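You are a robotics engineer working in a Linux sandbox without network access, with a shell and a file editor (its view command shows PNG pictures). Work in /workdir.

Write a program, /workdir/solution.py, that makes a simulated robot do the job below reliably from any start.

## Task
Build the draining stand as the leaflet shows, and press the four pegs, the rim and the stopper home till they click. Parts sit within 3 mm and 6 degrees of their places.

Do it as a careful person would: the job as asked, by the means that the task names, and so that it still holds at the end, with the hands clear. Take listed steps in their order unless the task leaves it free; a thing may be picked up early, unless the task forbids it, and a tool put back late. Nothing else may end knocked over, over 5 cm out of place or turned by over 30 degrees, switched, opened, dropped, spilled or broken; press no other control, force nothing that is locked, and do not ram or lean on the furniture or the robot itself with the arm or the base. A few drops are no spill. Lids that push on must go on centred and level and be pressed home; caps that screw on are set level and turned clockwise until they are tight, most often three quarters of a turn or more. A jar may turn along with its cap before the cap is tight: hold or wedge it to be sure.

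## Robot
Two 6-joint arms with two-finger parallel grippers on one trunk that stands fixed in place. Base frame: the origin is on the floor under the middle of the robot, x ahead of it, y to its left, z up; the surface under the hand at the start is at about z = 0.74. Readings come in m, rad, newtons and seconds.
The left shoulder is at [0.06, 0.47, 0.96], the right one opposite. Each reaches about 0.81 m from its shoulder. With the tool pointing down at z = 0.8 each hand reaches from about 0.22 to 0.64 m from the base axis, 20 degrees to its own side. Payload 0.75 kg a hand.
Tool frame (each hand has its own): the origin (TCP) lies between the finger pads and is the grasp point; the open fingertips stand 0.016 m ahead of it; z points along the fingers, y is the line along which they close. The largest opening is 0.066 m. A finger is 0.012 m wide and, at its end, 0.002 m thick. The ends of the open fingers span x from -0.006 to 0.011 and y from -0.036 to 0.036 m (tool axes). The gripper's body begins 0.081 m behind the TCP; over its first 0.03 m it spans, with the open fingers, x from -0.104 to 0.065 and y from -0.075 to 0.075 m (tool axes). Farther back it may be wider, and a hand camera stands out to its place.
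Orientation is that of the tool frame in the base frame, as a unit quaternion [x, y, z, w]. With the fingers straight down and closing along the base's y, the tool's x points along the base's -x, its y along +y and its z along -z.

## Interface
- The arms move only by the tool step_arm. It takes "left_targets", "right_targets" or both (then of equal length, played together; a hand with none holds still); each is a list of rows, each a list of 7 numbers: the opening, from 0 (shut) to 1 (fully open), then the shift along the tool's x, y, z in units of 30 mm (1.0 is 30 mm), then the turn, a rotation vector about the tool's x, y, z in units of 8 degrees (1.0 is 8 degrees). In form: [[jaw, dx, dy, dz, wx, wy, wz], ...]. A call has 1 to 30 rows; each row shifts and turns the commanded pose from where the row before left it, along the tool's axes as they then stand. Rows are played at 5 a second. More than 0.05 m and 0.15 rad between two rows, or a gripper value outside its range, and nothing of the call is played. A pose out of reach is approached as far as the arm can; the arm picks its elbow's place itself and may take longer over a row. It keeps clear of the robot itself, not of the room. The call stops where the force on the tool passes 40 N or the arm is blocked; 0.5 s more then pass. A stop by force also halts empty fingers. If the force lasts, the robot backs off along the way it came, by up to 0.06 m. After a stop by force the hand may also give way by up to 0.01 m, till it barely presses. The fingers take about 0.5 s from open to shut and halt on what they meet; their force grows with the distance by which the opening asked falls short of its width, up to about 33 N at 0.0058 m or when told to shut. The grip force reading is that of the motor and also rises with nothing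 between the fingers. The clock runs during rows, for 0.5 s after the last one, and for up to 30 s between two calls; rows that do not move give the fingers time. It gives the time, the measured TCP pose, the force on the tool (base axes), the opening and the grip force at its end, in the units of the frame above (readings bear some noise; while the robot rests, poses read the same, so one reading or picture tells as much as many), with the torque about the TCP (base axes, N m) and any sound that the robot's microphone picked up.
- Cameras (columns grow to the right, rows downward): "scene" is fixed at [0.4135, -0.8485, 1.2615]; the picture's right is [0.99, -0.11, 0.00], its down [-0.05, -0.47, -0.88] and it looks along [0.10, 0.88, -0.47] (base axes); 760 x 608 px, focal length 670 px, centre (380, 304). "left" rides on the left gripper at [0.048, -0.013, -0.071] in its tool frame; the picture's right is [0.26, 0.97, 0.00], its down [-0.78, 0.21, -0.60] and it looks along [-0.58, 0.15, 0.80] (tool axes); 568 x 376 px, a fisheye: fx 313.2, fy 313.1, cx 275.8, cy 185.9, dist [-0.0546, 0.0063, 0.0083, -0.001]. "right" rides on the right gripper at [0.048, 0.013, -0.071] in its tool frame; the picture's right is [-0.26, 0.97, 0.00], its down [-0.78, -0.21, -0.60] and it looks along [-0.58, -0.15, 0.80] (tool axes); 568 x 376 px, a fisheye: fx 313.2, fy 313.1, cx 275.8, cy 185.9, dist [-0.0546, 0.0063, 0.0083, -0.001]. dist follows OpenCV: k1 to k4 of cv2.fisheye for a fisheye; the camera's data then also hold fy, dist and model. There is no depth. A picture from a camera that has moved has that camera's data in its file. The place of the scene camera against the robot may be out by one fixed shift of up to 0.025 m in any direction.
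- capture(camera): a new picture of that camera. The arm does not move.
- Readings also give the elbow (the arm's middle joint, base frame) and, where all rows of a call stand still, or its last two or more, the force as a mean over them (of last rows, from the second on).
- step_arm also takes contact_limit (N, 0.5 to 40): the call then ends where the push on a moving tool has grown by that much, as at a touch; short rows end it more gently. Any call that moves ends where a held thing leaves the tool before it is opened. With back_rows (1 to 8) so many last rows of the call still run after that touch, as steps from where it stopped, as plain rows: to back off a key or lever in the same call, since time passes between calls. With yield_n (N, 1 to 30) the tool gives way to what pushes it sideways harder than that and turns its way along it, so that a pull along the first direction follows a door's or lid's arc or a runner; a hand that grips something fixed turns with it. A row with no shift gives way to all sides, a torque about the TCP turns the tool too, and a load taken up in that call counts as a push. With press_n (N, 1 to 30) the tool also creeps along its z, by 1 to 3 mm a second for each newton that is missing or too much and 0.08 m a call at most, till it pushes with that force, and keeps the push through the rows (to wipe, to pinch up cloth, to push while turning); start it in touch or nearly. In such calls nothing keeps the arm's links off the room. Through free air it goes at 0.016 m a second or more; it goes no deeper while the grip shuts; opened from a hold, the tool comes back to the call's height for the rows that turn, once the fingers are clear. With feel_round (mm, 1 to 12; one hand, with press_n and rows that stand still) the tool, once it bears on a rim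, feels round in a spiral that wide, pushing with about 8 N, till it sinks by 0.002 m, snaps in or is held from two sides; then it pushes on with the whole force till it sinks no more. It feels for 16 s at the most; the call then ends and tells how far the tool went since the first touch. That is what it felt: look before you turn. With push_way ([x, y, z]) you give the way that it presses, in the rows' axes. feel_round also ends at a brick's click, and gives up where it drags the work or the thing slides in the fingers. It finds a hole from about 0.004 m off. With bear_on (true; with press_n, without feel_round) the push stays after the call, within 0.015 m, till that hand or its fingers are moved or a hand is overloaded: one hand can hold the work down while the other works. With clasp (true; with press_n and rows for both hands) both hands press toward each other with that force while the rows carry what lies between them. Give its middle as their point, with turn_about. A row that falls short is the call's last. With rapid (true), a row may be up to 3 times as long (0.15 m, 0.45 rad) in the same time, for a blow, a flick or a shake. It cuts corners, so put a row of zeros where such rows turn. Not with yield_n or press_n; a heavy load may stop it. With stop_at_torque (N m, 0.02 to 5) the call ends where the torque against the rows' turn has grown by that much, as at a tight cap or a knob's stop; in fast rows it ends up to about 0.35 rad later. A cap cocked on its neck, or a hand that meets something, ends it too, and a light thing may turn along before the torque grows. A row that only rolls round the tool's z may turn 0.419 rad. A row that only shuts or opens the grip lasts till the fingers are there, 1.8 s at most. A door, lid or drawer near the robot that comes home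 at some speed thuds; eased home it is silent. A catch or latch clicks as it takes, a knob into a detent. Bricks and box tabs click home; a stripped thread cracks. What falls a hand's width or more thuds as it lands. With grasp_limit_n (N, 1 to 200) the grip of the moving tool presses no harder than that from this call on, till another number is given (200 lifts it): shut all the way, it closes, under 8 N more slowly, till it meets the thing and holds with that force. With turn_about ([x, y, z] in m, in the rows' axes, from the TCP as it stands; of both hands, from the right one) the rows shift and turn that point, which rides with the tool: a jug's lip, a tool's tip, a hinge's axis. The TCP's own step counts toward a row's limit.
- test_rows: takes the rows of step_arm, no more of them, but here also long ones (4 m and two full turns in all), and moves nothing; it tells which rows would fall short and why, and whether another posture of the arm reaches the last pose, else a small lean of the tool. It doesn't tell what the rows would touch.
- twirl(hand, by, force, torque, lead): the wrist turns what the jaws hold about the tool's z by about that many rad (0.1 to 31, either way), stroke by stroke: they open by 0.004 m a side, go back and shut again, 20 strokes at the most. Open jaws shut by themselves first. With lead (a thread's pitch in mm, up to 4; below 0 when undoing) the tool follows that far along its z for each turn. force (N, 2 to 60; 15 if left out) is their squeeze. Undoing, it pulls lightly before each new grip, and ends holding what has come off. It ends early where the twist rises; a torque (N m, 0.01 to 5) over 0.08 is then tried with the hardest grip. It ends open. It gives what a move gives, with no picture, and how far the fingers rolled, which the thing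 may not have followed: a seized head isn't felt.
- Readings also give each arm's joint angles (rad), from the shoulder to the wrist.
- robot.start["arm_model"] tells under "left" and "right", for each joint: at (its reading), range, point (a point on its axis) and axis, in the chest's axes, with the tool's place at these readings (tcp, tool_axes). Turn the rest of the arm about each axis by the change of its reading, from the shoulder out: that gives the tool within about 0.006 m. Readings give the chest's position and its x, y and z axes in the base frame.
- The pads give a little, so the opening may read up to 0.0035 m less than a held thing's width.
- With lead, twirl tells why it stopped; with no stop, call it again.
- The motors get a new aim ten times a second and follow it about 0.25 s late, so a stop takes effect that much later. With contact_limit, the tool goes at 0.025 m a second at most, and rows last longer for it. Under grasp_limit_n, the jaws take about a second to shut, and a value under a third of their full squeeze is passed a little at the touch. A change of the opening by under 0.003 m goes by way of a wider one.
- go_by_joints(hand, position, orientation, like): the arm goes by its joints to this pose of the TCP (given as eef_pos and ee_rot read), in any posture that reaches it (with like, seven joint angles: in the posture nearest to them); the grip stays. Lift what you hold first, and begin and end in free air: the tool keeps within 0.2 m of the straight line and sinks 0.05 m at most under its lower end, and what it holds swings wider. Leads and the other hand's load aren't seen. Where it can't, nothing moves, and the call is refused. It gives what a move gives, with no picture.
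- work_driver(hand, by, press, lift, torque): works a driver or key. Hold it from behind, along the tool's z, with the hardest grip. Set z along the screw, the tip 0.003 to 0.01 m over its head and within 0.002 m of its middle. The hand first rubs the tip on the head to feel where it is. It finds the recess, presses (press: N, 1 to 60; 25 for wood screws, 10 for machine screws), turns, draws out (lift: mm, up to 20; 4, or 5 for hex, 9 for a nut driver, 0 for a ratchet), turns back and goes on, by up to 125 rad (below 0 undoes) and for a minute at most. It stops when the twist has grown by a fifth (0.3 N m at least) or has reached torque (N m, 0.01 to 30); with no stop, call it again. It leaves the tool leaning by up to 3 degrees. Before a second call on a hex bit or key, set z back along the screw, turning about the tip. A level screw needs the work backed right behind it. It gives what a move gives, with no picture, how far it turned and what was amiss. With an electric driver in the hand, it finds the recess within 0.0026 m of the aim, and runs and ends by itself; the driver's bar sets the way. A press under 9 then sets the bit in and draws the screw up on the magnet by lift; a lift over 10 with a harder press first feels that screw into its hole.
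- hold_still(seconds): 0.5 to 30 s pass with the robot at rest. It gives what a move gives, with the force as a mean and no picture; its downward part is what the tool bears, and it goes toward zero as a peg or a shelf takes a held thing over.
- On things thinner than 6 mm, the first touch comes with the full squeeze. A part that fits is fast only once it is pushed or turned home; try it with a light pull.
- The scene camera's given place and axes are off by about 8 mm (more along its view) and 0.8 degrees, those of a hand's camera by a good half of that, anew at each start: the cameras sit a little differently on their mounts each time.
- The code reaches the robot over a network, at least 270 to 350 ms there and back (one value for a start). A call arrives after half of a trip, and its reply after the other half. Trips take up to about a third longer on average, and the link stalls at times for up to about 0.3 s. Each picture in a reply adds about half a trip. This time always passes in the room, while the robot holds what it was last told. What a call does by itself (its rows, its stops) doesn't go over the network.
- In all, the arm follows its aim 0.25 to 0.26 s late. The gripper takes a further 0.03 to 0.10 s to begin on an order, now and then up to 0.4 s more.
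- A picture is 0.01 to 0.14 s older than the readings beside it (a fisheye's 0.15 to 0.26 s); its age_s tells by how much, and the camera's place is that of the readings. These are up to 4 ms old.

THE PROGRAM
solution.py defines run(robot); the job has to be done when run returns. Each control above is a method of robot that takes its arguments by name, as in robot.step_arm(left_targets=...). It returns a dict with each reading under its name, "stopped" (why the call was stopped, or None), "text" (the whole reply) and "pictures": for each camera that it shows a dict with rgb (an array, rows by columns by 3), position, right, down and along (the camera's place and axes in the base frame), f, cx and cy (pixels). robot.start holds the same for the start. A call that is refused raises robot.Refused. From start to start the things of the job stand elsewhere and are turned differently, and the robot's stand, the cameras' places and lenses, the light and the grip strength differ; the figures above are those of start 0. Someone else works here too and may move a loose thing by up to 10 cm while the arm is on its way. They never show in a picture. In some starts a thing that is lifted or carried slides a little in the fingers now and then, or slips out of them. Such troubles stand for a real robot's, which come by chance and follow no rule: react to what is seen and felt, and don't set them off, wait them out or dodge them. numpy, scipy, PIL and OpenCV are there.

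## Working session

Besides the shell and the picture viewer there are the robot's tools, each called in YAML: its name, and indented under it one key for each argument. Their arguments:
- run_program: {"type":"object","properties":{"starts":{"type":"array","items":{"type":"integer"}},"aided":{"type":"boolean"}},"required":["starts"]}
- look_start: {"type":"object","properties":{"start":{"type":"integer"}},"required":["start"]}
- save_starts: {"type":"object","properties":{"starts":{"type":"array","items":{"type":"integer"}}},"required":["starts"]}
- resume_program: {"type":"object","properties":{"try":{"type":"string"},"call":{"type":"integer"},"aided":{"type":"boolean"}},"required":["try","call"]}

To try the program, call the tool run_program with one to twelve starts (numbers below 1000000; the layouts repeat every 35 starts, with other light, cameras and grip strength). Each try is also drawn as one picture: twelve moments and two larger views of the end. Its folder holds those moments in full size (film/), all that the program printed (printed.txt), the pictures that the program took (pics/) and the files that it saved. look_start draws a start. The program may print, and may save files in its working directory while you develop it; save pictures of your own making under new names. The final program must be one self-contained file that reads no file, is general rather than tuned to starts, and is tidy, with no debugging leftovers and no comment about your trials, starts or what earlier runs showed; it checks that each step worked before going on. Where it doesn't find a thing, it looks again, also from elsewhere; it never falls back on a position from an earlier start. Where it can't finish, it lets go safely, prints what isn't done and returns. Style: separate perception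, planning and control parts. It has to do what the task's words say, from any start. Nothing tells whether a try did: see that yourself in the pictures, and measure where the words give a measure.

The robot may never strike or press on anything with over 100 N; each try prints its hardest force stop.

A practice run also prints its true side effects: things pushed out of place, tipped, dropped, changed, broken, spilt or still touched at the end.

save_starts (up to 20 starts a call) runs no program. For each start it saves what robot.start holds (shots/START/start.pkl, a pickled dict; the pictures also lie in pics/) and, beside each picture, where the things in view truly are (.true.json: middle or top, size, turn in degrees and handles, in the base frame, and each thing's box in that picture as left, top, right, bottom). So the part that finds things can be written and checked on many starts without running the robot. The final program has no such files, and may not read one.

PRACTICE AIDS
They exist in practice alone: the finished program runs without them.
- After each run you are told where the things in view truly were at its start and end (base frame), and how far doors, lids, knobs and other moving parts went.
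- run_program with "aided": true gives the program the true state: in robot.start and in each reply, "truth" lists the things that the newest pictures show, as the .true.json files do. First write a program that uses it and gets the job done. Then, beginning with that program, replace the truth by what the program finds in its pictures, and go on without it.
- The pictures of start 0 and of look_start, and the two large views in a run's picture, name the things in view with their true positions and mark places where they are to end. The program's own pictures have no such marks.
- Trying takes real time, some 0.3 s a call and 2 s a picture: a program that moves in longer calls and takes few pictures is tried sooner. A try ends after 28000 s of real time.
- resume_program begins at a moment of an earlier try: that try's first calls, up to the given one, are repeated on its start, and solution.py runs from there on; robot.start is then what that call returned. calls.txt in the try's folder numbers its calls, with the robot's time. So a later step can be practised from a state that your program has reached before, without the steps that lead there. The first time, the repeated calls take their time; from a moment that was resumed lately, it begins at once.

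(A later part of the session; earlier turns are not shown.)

```bash
cd /workdir && ls && cat runs/030_start341/say.txt | cut -c1-250 | head -150
```

```text
dev
leaf.py
mk.py
mont.py
old
pics
runs
shots
solution.py
src
start0
tr.py
v
34 stock 0.81 cast [ 0.08 -0.08] [ 0.01 -0.02]
34    found peg bar 0.8 [371.66  19.6  761.9 ] T0
34    found rail 0.91 [464.68 292.42 761.13] T0
34    found rail 0.78 [344.11 318.48 761.04] T0
34    found sleeve 0.69 [ 472.62 -279.22  793.92] T0
34    found rim 0.79 [ 334.66 -137.68  759.53] T0
34    found grid 0.68 [ 433.12 -396.87  748.95] T18
34    found stopper 0.93 [ 499.83 -399.29  749.98] T0
34 == checkpoint rail real 94 cpu 37
34 base shift [-49.28   0.     0.  ]
34  aside peg bar to [440.05 467.83 740.  ] yaw 0
34  grip peg bar left cost 0.1 (0, 0, np.float64(11.0)) lean 0 gap 45
38    settle [ 1.16 -2.03  5.01]
39    settle [-0.1   0.14 -0.23]
40    gripped 27.4 of 28.0
42    held 0.75 gap 27.4
42    set down at [440.05 467.83 750.  ] drop 0 unrest 0
49  grip base left cost 0.6 (0, -97.5, 12.5) lean 10 gap 21
53    settle [ 0.64 -0.95  0.48]
54    gripped 4.1 of 4
59    hauled [482.36  26.14 752.17] -89.0
59  grip rail left cost 1.3 (0, 0, np.float64(10.0)) lean 30 gap 39
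64    settle [ 0.82  0.65 -0.  ]
65    gripped 20.9 of 22.0
67    held 0.91 gap 20.9
68    watch 0.02 -> 0.72
71    over ['base', 'rail']: miss 0.99 h 29.0 tilt 0.1 l0.76 r0.73 F [ 3.7 -2.   0.5] gap 20.9
72    settle [-0.58 -0.52  0.07 -0.86 -0.52 -0.07]
73    settle [-0.43  0.39 -0.05 -0.05  0.4  -0.1 ]
73    aligned: miss 0.58 h 17.0 tilt 0.1  F [ 18.1 -10.1  -3.8] gap 20.9
74    pecked: miss 0.76 h 7.7 tilt 0.1  F [ 7.6 -3.6  0.4] gap 20.9
75    press 3: miss 0.61 h 0.8 tilt 0.2  F [-15.7   8.   10.8] gap 20.9
79    left True False rel [-34.22  71.44   7.18]: miss 0.49 h 0.9 tilt 0.5 l0.71 r0.96 
79 == checkpoint rail real 247 cpu 51
79  grip rail left cost 0.8 (0, 0, np.float64(10.0)) lean 10 gap 31
84    settle [-0.25  0.25 -0.13]
85    gripped 21.4 of 22.0
87    held 0.89 gap 21.4
89    watch 0.00 -> 0.71
92    over ['base', 'rail']: miss 1.18 h 29.3 tilt 0.8 l0.88 r0.83 F [-10.4   9.6  -1.6] gap 21.4
93    settle [-0.89 -0.44 -1.46 -0.61 -0.43 -0.86]
94    settle [ 0.14  0.81 -0.69 -0.07  0.8  -0.6 ]
95    settle [-0.   -0.84  0.14 -0.28 -0.85  0.2 ]
95    aligned: miss 0.89 h 17.2 tilt 0.1  F [-1.7  1.   0.9] gap 21.4
96    pecked: miss 0.19 h 7.7 tilt 0.1  F [-7.9  5.4 -1.5] gap 21.4
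97    press 3: miss 0.35 h 0.3 tilt 0.1  F [-2.9  1.4 11.9] gap 21.4
101    left True False rel [-34.13   1.58   7.39]: miss 0.25 h 0.6 tilt 0.7 l0.87 r0.94 
101 == checkpoint hoop real 326 cpu 53
101  grip hoop left cost 1.5 (0, 0, 86) lean 27 gap 25
105    settle [-0.57 -2.22  0.51]
106    settle [ 0.11 -0.97  0.68]
107    gripped 7.1 of 8
109    held 0.98 gap 7.2
111    watch 0.00 -> 0.78
114    over ['base', 'hoop']: miss 1.95 h 31.5 tilt 1.4 l0.90 r0.94 F [ 11.7 -11.7   1.3] gap 7.2
115    settle [ 0.26 -0.72 -2.23  0.26 -0.94 -2.17]
116    settle [-1.5   1.37 -0.68 -1.5   1.33 -0.93]
117    settle [ 0.74 -1.15  2.88  0.74 -1.05  3.05]
117    aligned: miss 1.36 h 23.5 tilt 0.3  F [-3.3  2.8 -0.8] gap 7.2
118    pecked: miss 4.47 h 16.2 tilt 0.8  F [ 6.6 -7.6  4.9] gap 7.4
120    settle [-0.9   0.03  1.11 -0.9  -0.01  1.16]
121    settle [ 0.9   1.98 -1.53  0.9   1.98 -1.64]
122    settle [-0.6  -0.68  1.52 -0.6  -0.69  1.58]
122    aligned: miss 0.91 h 22.1 tilt 0.0  F [ 6.9 -7.6 -0.4] gap 7.4
123    pecked: miss 1.11 h 10.1 tilt 0.1  F [ 2.3 -2.3  0.8] gap 6.9
124    press 3: miss 2.08 h -0.1 tilt 0.3  F [ 0.  -0.3 10.9] gap 6.9
128    left True False rel [35.23 37.48  7.56]: miss 1.32 h 0.1 tilt 0.2 l0.98 r0.97 
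128 == checkpoint hoop real 440 cpu 56
128  grip hoop left cost 1.0 (0, 0, 86) lean 27 gap 25
130    MOVED hoop [ 0.64  1.55 -1.22  1.27  0.15 -0.24] 55 0.85 -> 63 0.93
132    settle [0.06 0.12 0.35]
133    gripped 6.9 of 8
135    held 0.85 gap 6.9
136    watch 0.60 -> 0.69
138    over ['base', 'hoop']: miss 2.02 h 34.1 tilt 2.0 l0.85 r0.67 F [ 8.4 -7.8  1.7] gap 6.9
139    settle [-0.42  0.55 -0.15 -0.42  0.32 -0.15]
139    aligned: miss 0.70 h 20.4 tilt 0.2  F [-3.1  4.7 -0.8] gap 6.9
140    pecked: miss 2.91 h 18.4 tilt 0.6  F [-11.1   9.3   0.1] gap 6.9
142    settle [-0.11  0.29 -1.04 -0.11  0.43 -1.12]
143    settle [-0.06 -1.37  2.8  -0.06 -1.14  2.85]
144    settle [0.33 0.44 1.93 0.33 0.24 2.19]
144    aligned: miss 0.55 h 22.7 tilt 0.2  F [-6.8  6.6 -2.1] gap 6.9
145    pecked: miss 4.93 h 18.5 tilt 1.0  F [ 12.9 -12.1   8.3] gap 6.9
147    settle [-1.01  0.44  0.01 -1.01  0.43 -0.06]
148    settle [-1.23  0.23 -0.89 -1.23  0.21 -0.95]
149    settle [-1.18 -0.07 -0.6  -1.19 -0.13 -0.95]
149    aligned: miss 1.19 h 19.9 tilt 0.4  F [-12.1  10.5  -1.4] gap 6.9
150    pecked: miss 3.31 h 18.5 tilt 0.7  F [ 4.  -3.   5.2] gap 6.9
151 SETBACK the hoop does not enter its seat
153    watch 0.60 -> 0.62
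155    over ['base', 'hoop']: miss 0.48 h 33.6 tilt 0.2 l0.89 r0.71 F [ 5.  -6.1  2.5] gap 6.9
156    settle [-0.29 -0.77 -0.47 -0.29 -0.89 -0.58]
157    settle [ 0.17 -0.96 -0.8   0.17 -0.93 -0.78]
158    settle [ 0.21  0.81 -0.75  0.21  0.71 -0.87]
158    aligned: miss 0.83 h 19.7 tilt 0.1  F [ 9.3 -7.8 -0.8] gap 6.9
159    pecked: miss 2.71 h 18.2 tilt 0.5  F [-1.8  2.2  2.2] gap 6.9
161    settle [-1.43  1.12 -1.31 -1.44  1.27 -1.44]
162    settle [ 0.03 -0.21 -1.35  0.03 -0.17 -1.2 ]
163    settle [-0.5   0.15 -0.03 -0.5   0.22 -0.18]
163    aligned: miss 0.79 h 20.5 tilt 0.2  F [ 6.7 -5.7  1.4] gap 6.9
164    pecked: miss 3.69 h 18.5 tilt 0.9  F [ 9.5 -8.5  6.3] gap 6.9
166    settle [-0.14 -0.09  1.39 -0.14 -0.15  1.26]
167    settle [-0.92  2.5  -1.71 -0.92  2.49 -1.99]
168    settle [0.24 0.54 1.57 0.24 0.52 1.57]
168    aligned: miss 1.18 h 22.1 tilt 0.0  F [ 2.  -1.4  0.3] gap 6.9
169    pecked: miss 2.59 h 18.7 tilt 0.7  F [-3.7  2.9  0.8] gap 6.9
170 SETBACK the hoop does not enter its seat
170 == checkpoint  real 603 cpu 60
```

```bash
cd /workdir && wc -l src/*.py && cat src/l_job.py
```

```text
   130 src/a_geometry.py
   290 src/b_shapes.py
   265 src/c_parts.py
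   151 src/d_camera.py
   178 src/e_fitting.py
    62 src/f_kinematics.py
   472 src/g_scene.py
   389 src/h_finding.py
   247 src/i_planning.py
   464 src/j_grasping.py
   215 src/k_control.py
   613 src/l_job.py
  3476 total
from k_control import *  # DEV
# ======================================================================================
# Control, part 2: both hands and their cameras together.
# ======================================================================================

# Where the camera looks from and to in the survey, for the left hand; the right one mirrors it.
SURVEY = [((0.36, 0.17, 1.10), (0.54, 0.04)), ((0.43, 0.25, 1.05), (0.53, 0.06)), ((0.26, 0.13, 1.06), (0.40, 0.03)),
          ((0.27, 0.31, 1.06), (0.42, 0.28)), ((0.46, 0.34, 1.07), (0.66, 0.30)), ((0.47, 0.49, 1.05), (0.60, 0.44)),
          ((0.26, 0.47, 1.06), (0.42, 0.49)), ((0.37, 0.52, 1.05), (0.38, 0.41))]
AROUND = np.array([(0, 0, 0), (1, 0, 0), (-1, 0, 0), (0, 1, 0), (0, -1, 0)])


class Crew:
    """Both hands: keeps them out of each other's way and looks through their cameras."""

    def __init__(self, robot):
        self.scene, self.ear = Scene(robot.start), Ear()
        self.hands = {arm: Hand(robot, self.scene, arm, self.ear) for arm in self.scene.arms}
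        self.random = np.random.default_rng(0)

    def park(self, arm):
        self.hands[arm].travel(arm.solve(pose((0.27, 0.46 * arm.side, 1.02), DOWNWARD)))

    def go(self, arm, goal, gap=None, then=()):
        """Takes an arm to a posture; the other one makes way if it is near that or the postures to come."""
        scene, other, postures = self.scene, self.scene.other(arm), np.array([goal, *then])
        if np.isnan(postures).any():
            raise Setback(f"the {arm.name} arm cannot reach")
        if Room(scene, arm, OPENING).gaps(postures)[:, 2].min() < 18 * MM or route(Room(scene, arm), goal) is None:
            self.park(other)
        self.hands[arm].travel(goal, gap)

    def look(self, arms, *suspects):
        """Takes a picture with each of some arms and learns from them; tells which of the suspects were seen."""
        views = [self.hands[arm].snap() for arm in arms]
        self.scene.observe(views, *suspects)
        return [thing for thing in suspects if self.scene.shows(views, thing)]

    def watch(self, arm, points, own=(), then=(), afresh=False):
        """Brings an idle arm's camera to where it sees some points, clear of the other arm's postures to come."""
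        scene, worker = self.scene, self.scene.other(arm)
        beside = [worker.camera()[:3, 3]] + [arm.camera()[:3, 3]] * afresh
        keep_off = [body for joints in then for body in arm_body(worker, joints)]
        now = 0 if afresh else view_worth(scene, arm, arm.joints, points, own, beside)
        for _ in range(3 if now < 0.6 else 0):
            goal, worth = vantage(scene, arm, points, own, beside, keep_off, self.random)
            hook('say', f'   watch {now:.2f} -> {worth:.2f}')  # DEV
            if worth < 1.35 * now + 0.02:
                return
            if route(Room(scene, arm), goal) is not None:
                return self.hands[arm].travel(goal, OPENING)

    def confirm(self, arms, thing, *others):
        """Looks at a thing that may have moved, if need be from elsewhere too; tells whether it was seen."""
        if thing in self.look(arms, *others, thing):
            return True
        for arm in sorted(self.scene.free_arms(), key=lambda each: each is arms[0]):
            self.watch(arm, carry(thing.pose, thing.shape.skin[::len(thing.shape.skin) // 20]), [thing], afresh=True)
            if thing in self.look([arm], *others, thing):
                return True
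        return False

    def survey(self, wander=0.0):
        """Views of the whole table, from points that stray from the usual ones by up to some distance."""
        scene, views = self.scene, []
        for arm in scene.free_arms():
            self.park(scene.other(arm))
            for eye, target in SURVEY:
                mirror, stray = np.array([1, arm.side, 1]), self.random.uniform(-wander, wander, 3) * (1, 1, 0)
                stray[1] = -abs(stray[1]) if eye[1] > 0.4 else stray[1]
                goal = looking(arm, (eye + stray) * mirror, np.r_[target, MAT_TOP] * mirror)
                if within_limits(arm, goal):
                    self.hands[arm].travel(goal, OPENING)
                    views.append(self.hands[arm].snap())
        return views

    def scan(self, middle, earlier):
        """Views of the table round a point, from other sides than some earlier views."""
        scene, views = self.scene, []
        points = np.r_[middle[:2], MAT_TOP + 25 * MM] + np.vstack([AROUND * 0.04, AROUND[1:] * 0.1])
        for arm in sorted(scene.free_arms(), key=lambda each: norm(each.chain.shoulder - middle)):
            for _ in range(3):
                beside = [view.picture.pose[:3, 3] for view in earlier + views]
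                goal, worth = vantage(scene, arm, points, (), beside, (), self.random, 0.2)
                if worth > 0 and route(Room(scene, arm), goal) is not None:
                    self.hands[arm].travel(goal, OPENING)
                    views.append(self.hands[arm].snap())
                    scene.enter(views[-1])
        return views

    def seek(self, thing, hints=()):
        """Finds a thing again: near where it last was, or else anywhere on the table. What lies near that place may have been knocked."""
        scene, views, middle = self.scene, [], thing.middle
        near = [other for other in scene.known(thing, scene.mat) if not (other.rests_on or other.holder)
                and other.shape.distance(carry(inverse(other.pose), middle[None]))[0] < 0.13]
        with scene.search():
            for wander, least in ((None, 0.6), (None, 0.55), (0.0, 0.5), (0.04, 0.42)):
                for view in self.scan(middle, views) if wander is None else self.survey(wander):
                    scene.observe([view], *near * (not views))
                    views.append(view)
                if views and (find_carrier(scene, thing, views) if thing.kind in CARRIERS
                              else find_fallen(scene, thing, views, least, [thing.pose, thing.taken_from, *hints])):
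                    for view in views:
                        scene.observe([view])
                    return
        raise DeadEnd(f"the {thing.kind.name} cannot be found")

    def miss(self, thing):
        """Follows up a thing that is not seen at its place: what carries it has moved, or else it is lost."""
        carrier, before = thing if thing.kind in CARRIERS else thing.rests_on, thing.middle
        if carrier:
            self.seek(carrier)
        if thing is not carrier and norm(thing.middle - before) < 5 * MM:
            thing.lose()


# ======================================================================================
# Control, part 3: handling the parts.
# ======================================================================================

PUSHES = (3, 7, 11, 15)     # N, one after the other until a part clicks


class Handler:
    """Picks things up, puts them down or into their seats, and slides the base."""

    def __init__(self, crew):
        self.crew, self.scene, self.hands, self.ear = crew, crew.scene, crew.hands, crew.ear

    def grip(self, thing, grasp):
        """Closes a hand on a thing, after a look at whether it is still there."""
        arm, hand, name = grasp.arm, self.hands[grasp.arm], thing.kind.name
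        hook('say', f' grip {name} {arm.name} cost {grasp.cost:.1f} {grasp.hold.point} lean {angle_between((thing.pose @ grasp.tool)[:3, 2], -EZ) / DEG:.0f} gap {grasp.gap * 1e3:.0f}')  # DEV
        planned = thing.pose @ grasp.tool
        over = arm.solve(shifted(planned, HOVER * EZ))
        self.crew.go(arm, over, None if np.isnan(over).any() else hand.widest(over, grasp.gap), [arm.solve(planned)])
        if not self.crew.confirm([arm], thing, *filter(None, [thing.rests_on])):
            self.crew.miss(thing)
            raise Setback(f"the {name} is not where it was")
        tool = thing.pose @ grasp.tool
        if norm(difference(tool, planned) * np.repeat([1, 0.05], 3)) > 8 * MM or norm(arm.joints - over) > 0.1:
            if not (thing.rests_on or thing.kind in CARRIERS) and norm(tool[:3, 3] - planned[:3, 3]) > 8 * MM:
                thing.lose()
            raise Setback(f"the {name} lies otherwise than it seemed")
        hand.glide(shifted(tool, 11 * MM * EZ), 10 * MM, gap=grasp.gap)
        if hand.settle(tool, 1.4 * MM, PINCH)[2] > (max(grasp.hold.depth, 2) + 2) * MM:
            self.scene.failed_grips.append(tool)
            raise Setback(f"the fingers do not get down beside the {name}")
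        if grasp.hold.shallow:
            hand.glide(shifted(tool, -3 * MM * EZ), 2 * MM, push=0)
        hand.shut()
        self.ear.clicked = False
        hook('say', f'   gripped {arm.gap * 1e3:.1f} of {grasp.hold.width}')  # DEV
        if not max(grasp.width - 3.3 * MM, 1.5 * MM) < arm.gap < grasp.width + 2.5 * MM:
            self.scene.failed_grips.append(tool)
            if arm.gap < 0.5 * grasp.width and thing.kind not in CARRIERS:
                thing.lose()
            raise Setback(f"the grip on the {name} is {arm.gap / MM:.0f} mm wide")

    def take(self, thing, grasp):
        self.grip(thing, grasp)
        thing.attach(grasp.arm)
        thing.unknown.value = thing.unknown.value @ grasp.hold.yielding()
        pinch = carry(thing.unknown.value, np.array(grasp.hold.point) * MM)
        if abs(pinch[1]) < 5 * MM:
            thing.unknown.value = shifted(thing.unknown.value, -pinch[1] * EY)
        self.scene.shake([thing], thing.play(scatter(0.8 * MM, 1.5 * DEG), carry(grasp.arm.tool(), PINCH)))

    def lift(self, thing):
        self.hands[thing.holder].rise(35 * MM)
        self.crew.look([thing.holder], thing)
        hook('held', self, thing, [])  # DEV

    def let_go(self, arm, gap=None):
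        thing, hand = self.scene.held(arm), self.hands[arm]
        if thing:
            thing.detach()
        hand.open(gap or release_gap(arm.gap + 1 * MM))

    def set_down(self, thing, places):
        """Puts a held thing on the table, at the first of some places that will do; if it cannot rest so, it topples."""
        scene, arm, hand = self.scene, thing.holder, self.hands[thing.holder]
        place, drop = choose_landing(scene, thing, places)
        if place is None:
            raise Setback(f"the {thing.kind.name} cannot be put down as it is held")
        hook('say', f'   set down at {carry(place, thing.shape.middle) * 1e3} drop {drop * 1e3:.0f} unrest {unrest(thing.kind, place) / DEG:.0f}')  # DEV

        def tool(height):
            return shifted(place, (height * MM + drop) * EZ) @ inverse(thing.unknown.value)

        self.crew.go(arm, arm.solve(tool(35)), then=[arm.solve(tool(0))])
        scene.shake([thing], thing.sliding(1 * MM, 2 * DEG))
        self.crew.look([arm], thing)
        hand.glide(tool(7))
        hand.glide(tool(0), 4 * MM, push=1)
        self.let_go(arm)
        if unrest(thing.kind, place) > 10 * DEG:
            thing.lose()
            hand.glide(arm.tool() @ pose(-30 * MM * EZ), 6 * MM)
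            return hand.rise(HOVER)
        landed = shifted(place, (thing.middle - carry(place, thing.shape.middle)) * (1, 1, 0))
        doubt = thing.play(lying_flat(2 * MM, 3 * DEG, 0.3 * MM, 0.3 * DEG), place=landed) + thing.spin(landed, 3 * DEG)
        thing.expect(landed, doubt, scene.mat)
        hand.rise(HOVER)
        if not self.crew.confirm([arm], thing):
            thing.lose()

    def discard(self, thing, keep_out=()):
        """Puts a held thing on some free spot: in a pose in which it rests, else as it hangs, and failing that right below."""
        yaws = about_z(np.arange(0, 360, 45) * DEG)
        spots = [itertools.islice(free_spots(self.scene, thing, yaws @ way, keep_out, [thing.holder]), 0, 600, 3)
                 for way in (*thing.kind.rests, thing.pose[:3, :3])]
        place = choose_landing(self.scene, thing, itertools.chain(*spots))[0]
        if place is None:
            self.abandon(thing)
        else:
            self.set_down(thing, [place])

    def abandon(self, thing):
        """Lowers a held thing straight onto whatever lies below, and lets go."""
        arm, hand = thing.holder, self.hands[thing.holder]
        postures = straight_line(arm, arm.tool(), shifted(arm.tool(), (TABLE_TOP - thing.middle[2]) * EZ), 4 * MM)
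        free = within_limits(arm, postures) & (Room(self.scene, arm).clearance(np.nan_to_num(postures)) > 0)
        if free[0]:
            hand.follow(postures[np.cumprod(free) > 0])
        self.let_go(arm)
        thing.lose()
        hand.rise(HOVER)

    def put_aside(self, thing, grasp, place):
        hook('say', f' aside {thing.kind.name} to {place[:3, 3] * 1e3} yaw {yaw_of(place) / DEG:.0f}')  # DEV
        self.take(thing, grasp)
        self.lift(thing)
        self.set_down(thing, [place])

    def haul(self, shift):
        """Slides the base by one of its walls."""
        scene, base = self.scene, self.scene.base
        grasp = haul_grasp(scene, shift)
        if grasp is None:
            raise Setback("no hand can slide the base")
        arm, hand = grasp.arm, self.hands[grasp.arm]
        self.grip(base, grasp)
        start = arm.tool()
        try:
            hand.glide(shifted(start, 0.1 * shift + 2.5 * MM * EZ), 5 * MM)
            hand.glide(shifted(start, shift + 1.5 * MM * EZ), 8 * MM)
        finally:
            scene.shake(scene.stand(), lying_flat(4 * MM, 3 * DEG, 0, 0), pose((arm.tool()[:3, 3] - start[:3, 3]) * (1, 1, 0)))
        self.let_go(arm)
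        hand.rise(2 * HOVER)
        if not self.crew.confirm([arm], base):
            self.crew.seek(base)
        hook('say', f'   hauled {base.pose[:3, 3] * 1e3} {yaw_of(base.pose) / DEG:.1f}')  # DEV

    def bring_over(self, step, afresh):
        """Holds a part over its seat and measures both with both cameras."""
        scene, part, kind, arm = self.scene, step.part, step.part.kind, step.part.holder
        idle = scene.other(arm)
        for elsewhere in (afresh, True):
            place = choose_placing(scene, part, step.release_place)
            if place is None:
                raise Setback(f"the {kind.name} cannot be put in as it is held")
            over, *then = [arm.solve(step.tool(place, height)) for height in (kind.entry + 15, kind.drop, kind.drop + 35)]
            self.crew.go(arm, over, then=then)
            mouths = feet_of(kind, step.place) + (kind.entry + 3) * MM * EZ
            ring = np.vstack([np.zeros(3), 9 * AROUND[1:] + 6 * EZ, 6 * AROUND[1:] + 25 * EZ]) * MM
            self.crew.watch(idle, (mouths[:, None] + ring).reshape(-1, 3), [part], then, elsewhere)
            scene.shake([part], part.sliding(1 * MM, 2 * DEG))
            seen = self.crew.look([arm, idle], scene.base, part)
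< truncated lines 284-315 >
...or step.height < (-4 if step.presses else 1.5) * MM:
                break
        step.presses += 1

    def is_in(self, step):
        """Whether a part that was pushed into its seat can be let go; if in doubt, it is looked at."""
        part, arm = step.part, step.part.holder
        if self.ear.clicked or (not part.kind.clicks and step.engaged and step.height < (3.5 + part.kind.drop) * MM):
            return True
        self.hands[arm].relax()
        self.scene.shake([part], part.sliding(2 * MM, 3 * DEG))
        self.crew.look([arm, self.scene.other(arm)], self.scene.base, part)
        hook('report', self, step, 'doubted')  # DEV
        return self.ear.clicked or step.engaged

    def withdraw(self, step):
        """Draws a held part out of its seat, unless it clicks as the load comes off."""
        hand = self.hands[step.part.holder]
        hand.glide(shifted(hand.arm.tool(), 2.5 * MM * EZ))
        if not self.ear.clicked:
            self.lift(step.part)

    def leave(self, step):
        """Lets go of a part in its seat, and sees whether it is home."""
        scene, part, kind, arm = self.scene, step.part, step.part.kind, step.part.holder
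        place = step.nearest_place()
        self.let_go(arm, arm.gap + 5 * MM if kind.drop else None)
        part.expect(place, part.play(lying_flat(1 * MM, 1 * DEG, 3 * MM, 1.5 * DEG), place=place) + part.spin(place, 3 * DEG), scene.base)
        step.clicked |= self.ear.clicked
        self.hands[arm].rise(HOVER)
        step.clicked |= self.ear.clicked
        seen = self.crew.confirm([arm, scene.other(arm)], part, scene.base)
        hook('report', self, step, f'left {seen} {step.clicked} rel {(inverse(scene.base.pose) @ part.pose)[:3, 3] * 1e3}')  # DEV
        if not (step.clicked or seen and step.engaged):
            part.lose()
            raise Setback(f"the {kind.name} is not seen in its seat")
        if not (step.clicked or step.home and step.fast):
            raise Setback(f"the {kind.name} is not home")
        part.rests_on = scene.base

    def recover(self):
        """Opens fingers that hold nothing, and takes the hands up from whatever they are near."""
        for arm, hand in self.hands.items():
            if not self.scene.held(arm) and hand.jaw == 0:
                self.let_go(arm, hand.width + 8 * MM)
                hand.rise(HOVER)
            if Room(self.scene, arm).clearance(arm.joints[None])[0] < 8 * MM:
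                hand.rise(30 * MM)


# ======================================================================================
# The job.
# ======================================================================================


class Builder:
    """Works through the leaflet, and tries a step again when it does not work."""

    def __init__(self, robot):
        self.crew = Crew(robot)
        self.scene, self.handler, self.stretches = self.crew.scene, Handler(self.crew), []
        self.base_suits = ([], np.zeros(3))     # the steps for which the base's place was last looked into, and that place

    def steps(self):
        return [step for stretch in self.stretches for step in stretch]

    def take_stock(self, attempt):
        if self.stretches: return  # DEV
        scene = self.scene
        views = self.crew.survey(0.02 * attempt)
        agreement = calibrate(scene, views)
        hook('say', f'stock {agreement:.2f} cast {scene.left.cast} {scene.right.cast}')  # DEV
        if agreement < (0.62 if attempt < 2 else 0.5):
            raise Setback("the mat and the base are not made out")
        find_surroundings(scene, views)
        for thing in scene.loose_parts:
            find_loose(scene, thing, views, 0.4)
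        for view in views:
            scene.observe([view])
        scene.searching, self.stretches = False, leaflet(scene)

    def seat_of(self, part):
        return next(step.place for step in self.steps() if step.part is part)

    def find_all(self):
        for thing in self.scene.things:
            if not thing.found:
                self.crew.seek(thing, [self.seat_of(thing)])

    def remove(self, thing, keep_out=()):
        """Puts a thing on a free spot outside some obstacles, by whatever grasp there is."""
        _, grasp, place = plan_staging(self.scene, thing, self.seat_of(thing), keep_out)
        if grasp:
            self.handler.put_aside(thing, grasp, place)
        elif grasp := any_grasp(self.scene, thing):
            self.handler.take(thing, grasp)
            self.handler.lift(thing)
            self.handler.discard(thing, keep_out)
        else:
            raise DeadEnd(f"no hand can get at the {thing.kind.name}")
        self.find_all()

    def make_room(self, thing, keep_out=()):
        """Removes the neighbours that keep the hands from a thing; tells whether there were any."""
        neighbours = crowding(self.scene, thing)
        for other in neighbours:
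            self.remove(other, [(ELBOW_ROOM, pose(thing.middle)), *keep_out])
        return bool(neighbours)

    def slide_base(self, shift):
        """Clears the base's way and slides it."""
        scene = self.scene
        hook('say', f'base shift {shift * 1e3}')  # DEV
        if norm(shift) == 0:
            return
        for arm in filter(scene.held, scene.arms):
            self.crew.park(arm)
        for thing in in_the_way(scene, shift):
            self.make_room(thing, lanes(scene, shift))
            self.remove(thing, lanes(scene, shift))
        for leg in legs_of(shift):
            self.handler.haul(leg)

    def dig_out(self, thing):
        """Puts a thing on another spot; if the stand hinders the hands, the base is slid away first."""
        if best_grasp(self.scene, thing, (), beat=4) is None:
            self.slide_base(shift_away_from(self.scene, thing))
        self.remove(thing, [(thing.shape, thing.pose)])

    def bring_base(self, stretch, attempt):
        """Slides the base to where the hands can best do the rest of a stretch."""
        for thing in filter(None, map(self.scene.held, self.scene.arms)) if attempt else ():
            self.handler.discard(thing)
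        self.find_all()
        self.slide_base(choose_shift(self.scene, [step for step in stretch if not step.done]))

    def suit_base(self, steps):
        """Looks into the base's place for some steps; tells whether it was moved."""
        before = self.scene.base.middle
        self.persist(self.bring_base, steps, attempts=5)
        self.base_suits = (steps, self.scene.base.middle)
        return norm(self.scene.base.middle - before) > 12 * MM

    def prepare(self, step):
        """The base's place is looked into at the start of a stretch, and whenever the base has moved."""
        if step not in self.base_suits[0] or norm(self.scene.base.middle - self.base_suits[1]) > 12 * MM:
            self.suit_base(next(stretch for stretch in self.stretches if step in stretch))

    def choose_part(self, step):
        """Gives a step the one of the like parts that is best to take; returns that grasp, or None."""
        scene, best, chosen = self.scene, None, step
        rivals = [other for other in self.steps()
                  if other is not step and other.part.kind is step.part.kind and other.part.found and not other.done]
        if not rivals or step.engaged or entangled(scene, step.part) or gone_astray(scene, step, rivals[-1]):
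            rivals = []
        for other in [step] + rivals:
            if best is None or best.cost > 1.2:
                grasp = best_grasp(scene, other.part, step.release_place[None], beat=best.cost - 0.4 if best else np.inf)
                best, chosen = (grasp, other) if grasp else (best, chosen)
        step.part, chosen.part = chosen.part, step.part
        return best

    def fetch(self, step):
        """Takes a step's part with a grip that suits its seat, by way of a better spot if need be."""
        grasp = self.choose_part(step)
        if grasp is None and not step.engaged and self.make_room(step.part):
            grasp = self.choose_part(step)
        scene, part = self.scene, step.part
        if not step.engaged and (grasp is None or grasp.cost > 2.5):
            cost, first, spot = plan_staging(scene, part, step.release_place, straight_on=True)
            hook('say', f' direct {grasp and grasp.cost} staged {cost}')  # DEV
            if first and (grasp is None or cost < grasp.cost):
                self.handler.put_aside(part, first, spot)
                self.find_all()
                grasp = best_grasp(scene, part, step.release_place[None])
            elif grasp is None:
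                if entangled(scene, part) or not self.suit_base([step]):
                    self.dig_out(part)
                grasp = best_grasp(scene, part, step.release_place[None])
        if grasp is None:
            raise Setback(f"no hand can take the {part.kind.name} to its seat")
        self.handler.take(part, grasp)

    def insert(self, step, attempt):
        """Takes a held part over its seat, into it and home."""
        scene, handler = self.scene, self.handler
        try:
            if not step.engaged:
                handler.bring_over(step, afresh=attempt % 3 == 2)
                handler.enter(step, spread=min(attempt, 3) * 0.6 * MM)
            if not step.part.kind.drop:
                handler.press(step)
        except Setback:
            if not (step.part.holder and (self.crew.ear.clicked or step.engaged)):
                raise
        finally:
            scene.shake(scene.stand(), lying_flat(0.7 * MM, 0.3 * DEG, 0, 0))
            for carrier in step.carriers:
                scene.shake([carrier.part], lying_flat(0.25 * MM, 0.1 * DEG, 0, 0))
        if not handler.is_in(step):
            raise Setback(f"the {step.part.kind.name} has not gone into its seat")

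    def turn_sleeve(self, rim_step):
        """The sleeve's ends look alike, but the rim clicks into one alone: takes the rim off and opens the sleeve's step again."""
        if rim_step.engaged and not rim_step.part.holder:
            self.remove(rim_step.part)
        self.scene.sleeve.turn_over()
        self.scene.sleeve.rests_on, rim_step.presses = None, 0
        hook('say', 'TURN SLEEVE')  # DEV

    def mount(self, step, attempt):
        """Does a step, or goes on with it from wherever its part is."""
        scene, handler = self.scene, self.handler
        for other in filter(None, map(scene.held, scene.arms)):
            if other is not step.part:
                handler.discard(other)
        self.find_all()
        if step.part is scene.rim and scene.sleeve.toppled and step.presses >= 2 and not step.clicked:
            return self.turn_sleeve(step)
        if step.home and step.fast and not step.part.holder:
            step.part.rests_on = scene.base
            return
        if not step.engaged:
            self.prepare(step)
            if step.part.holder and choose_placing(scene, step.part, step.release_place) is None:
                handler.discard(step.part)
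        if not step.part.holder:
            self.fetch(step)
            if not step.engaged:
                handler.lift(step.part)
            elif step.presses % 2 == 0 and step.presses and not step.home:
                handler.withdraw(step)
        if not self.crew.ear.clicked:
            self.insert(step, attempt)
        handler.leave(step)

    def inspect(self, attempt):
        """Looks over the stand from several sides; a part that neither shows at home nor carries parts that do is no longer done."""
        scene, crew, seen = self.scene, self.crew, set()
        doubted = [step for step in self.steps() if not step.clicked and step.part is not scene.grid]
        for _ in range(3):
            for arm in scene.arms:
                crew.watch(arm, np.array([step.part.middle for step in doubted]), [step.part for step in doubted], afresh=True)
            views = [crew.hands[arm].snap() for arm in scene.arms]
            scene.observe(views, scene.base)
            seen |= {step for step in self.steps() if any(shows_home(scene, view, step) for view in views)}
            doubted = [step for step in doubted if step not in seen
                       and np.mean([other in seen for other in self.steps() if step in other.carriers] or 0) < 0.5]
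            hook('say', f'   inspect {len(seen)} seen, doubted {[step.part.kind.name for step in doubted]}')  # DEV
            if not doubted:
                return
        for step in doubted:
            if not crew.confirm(scene.arms, step.part):
                step.part.lose()
            elif not step.home:
                step.part.rests_on = None

    def persist(self, action, *arguments, attempts):
        """Tries an action until it works or runs into a second dead end; tells whether it worked."""
        dead_ends = 0
        for attempt in range(attempts):
            try:
                if attempt:
                    self.handler.recover()
                action(*arguments, attempt)
                return True
            except (Setback, ValueError) as setback:
                print(f"Setback: {setback}.")
                hook('say', f'SETBACK {setback}' + ('' if isinstance(setback, Setback) else __import__('traceback').format_exc()))  # DEV
                dead_ends += isinstance(setback, DeadEnd)
                if dead_ends == 2:
                    break
        return False

    def build(self):
        """Does the first open step until there is none; tells whether that worked."""
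        for _ in range(len(self.steps()) + 8):
            step = next((step for step in self.steps() if not step.done), None)
            if step: hook('checkpoint', self, step.part)  # DEV
            if step is None or not self.persist(self.mount, step, attempts=12):
                return step is None
        return False

    def finish(self, attempt):
        """Puts down whatever is still held and takes both hands clear."""
        self.handler.recover()
        for thing in filter(None, map(self.scene.held, self.scene.arms)):
            self.handler.discard(thing)
        for arm in self.scene.arms:
            self.crew.park(arm)

    def work(self):
        try:
            if self.persist(self.take_stock, attempts=3) and self.build() and self.persist(self.inspect, attempts=2):
                self.build()
        finally:
            self.persist(self.finish, attempts=3)
            self.report()

    def report(self):
        left = [step.part.kind.name for step in self.steps() if not step.done]
        silent = [step.part.kind.name for step in self.steps() if step.done and step.part.kind.clicks and not step.clicked]
        if silent:
            print("Pressed home, but not heard to click:", ", ".join(silent))
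        if left or not self.stretches:
            print("Not done:", ", ".join(left) or "the whole stand")
        elif not silent:
            print("The stand is built.")


def run(robot):
    Builder(robot).work()
```

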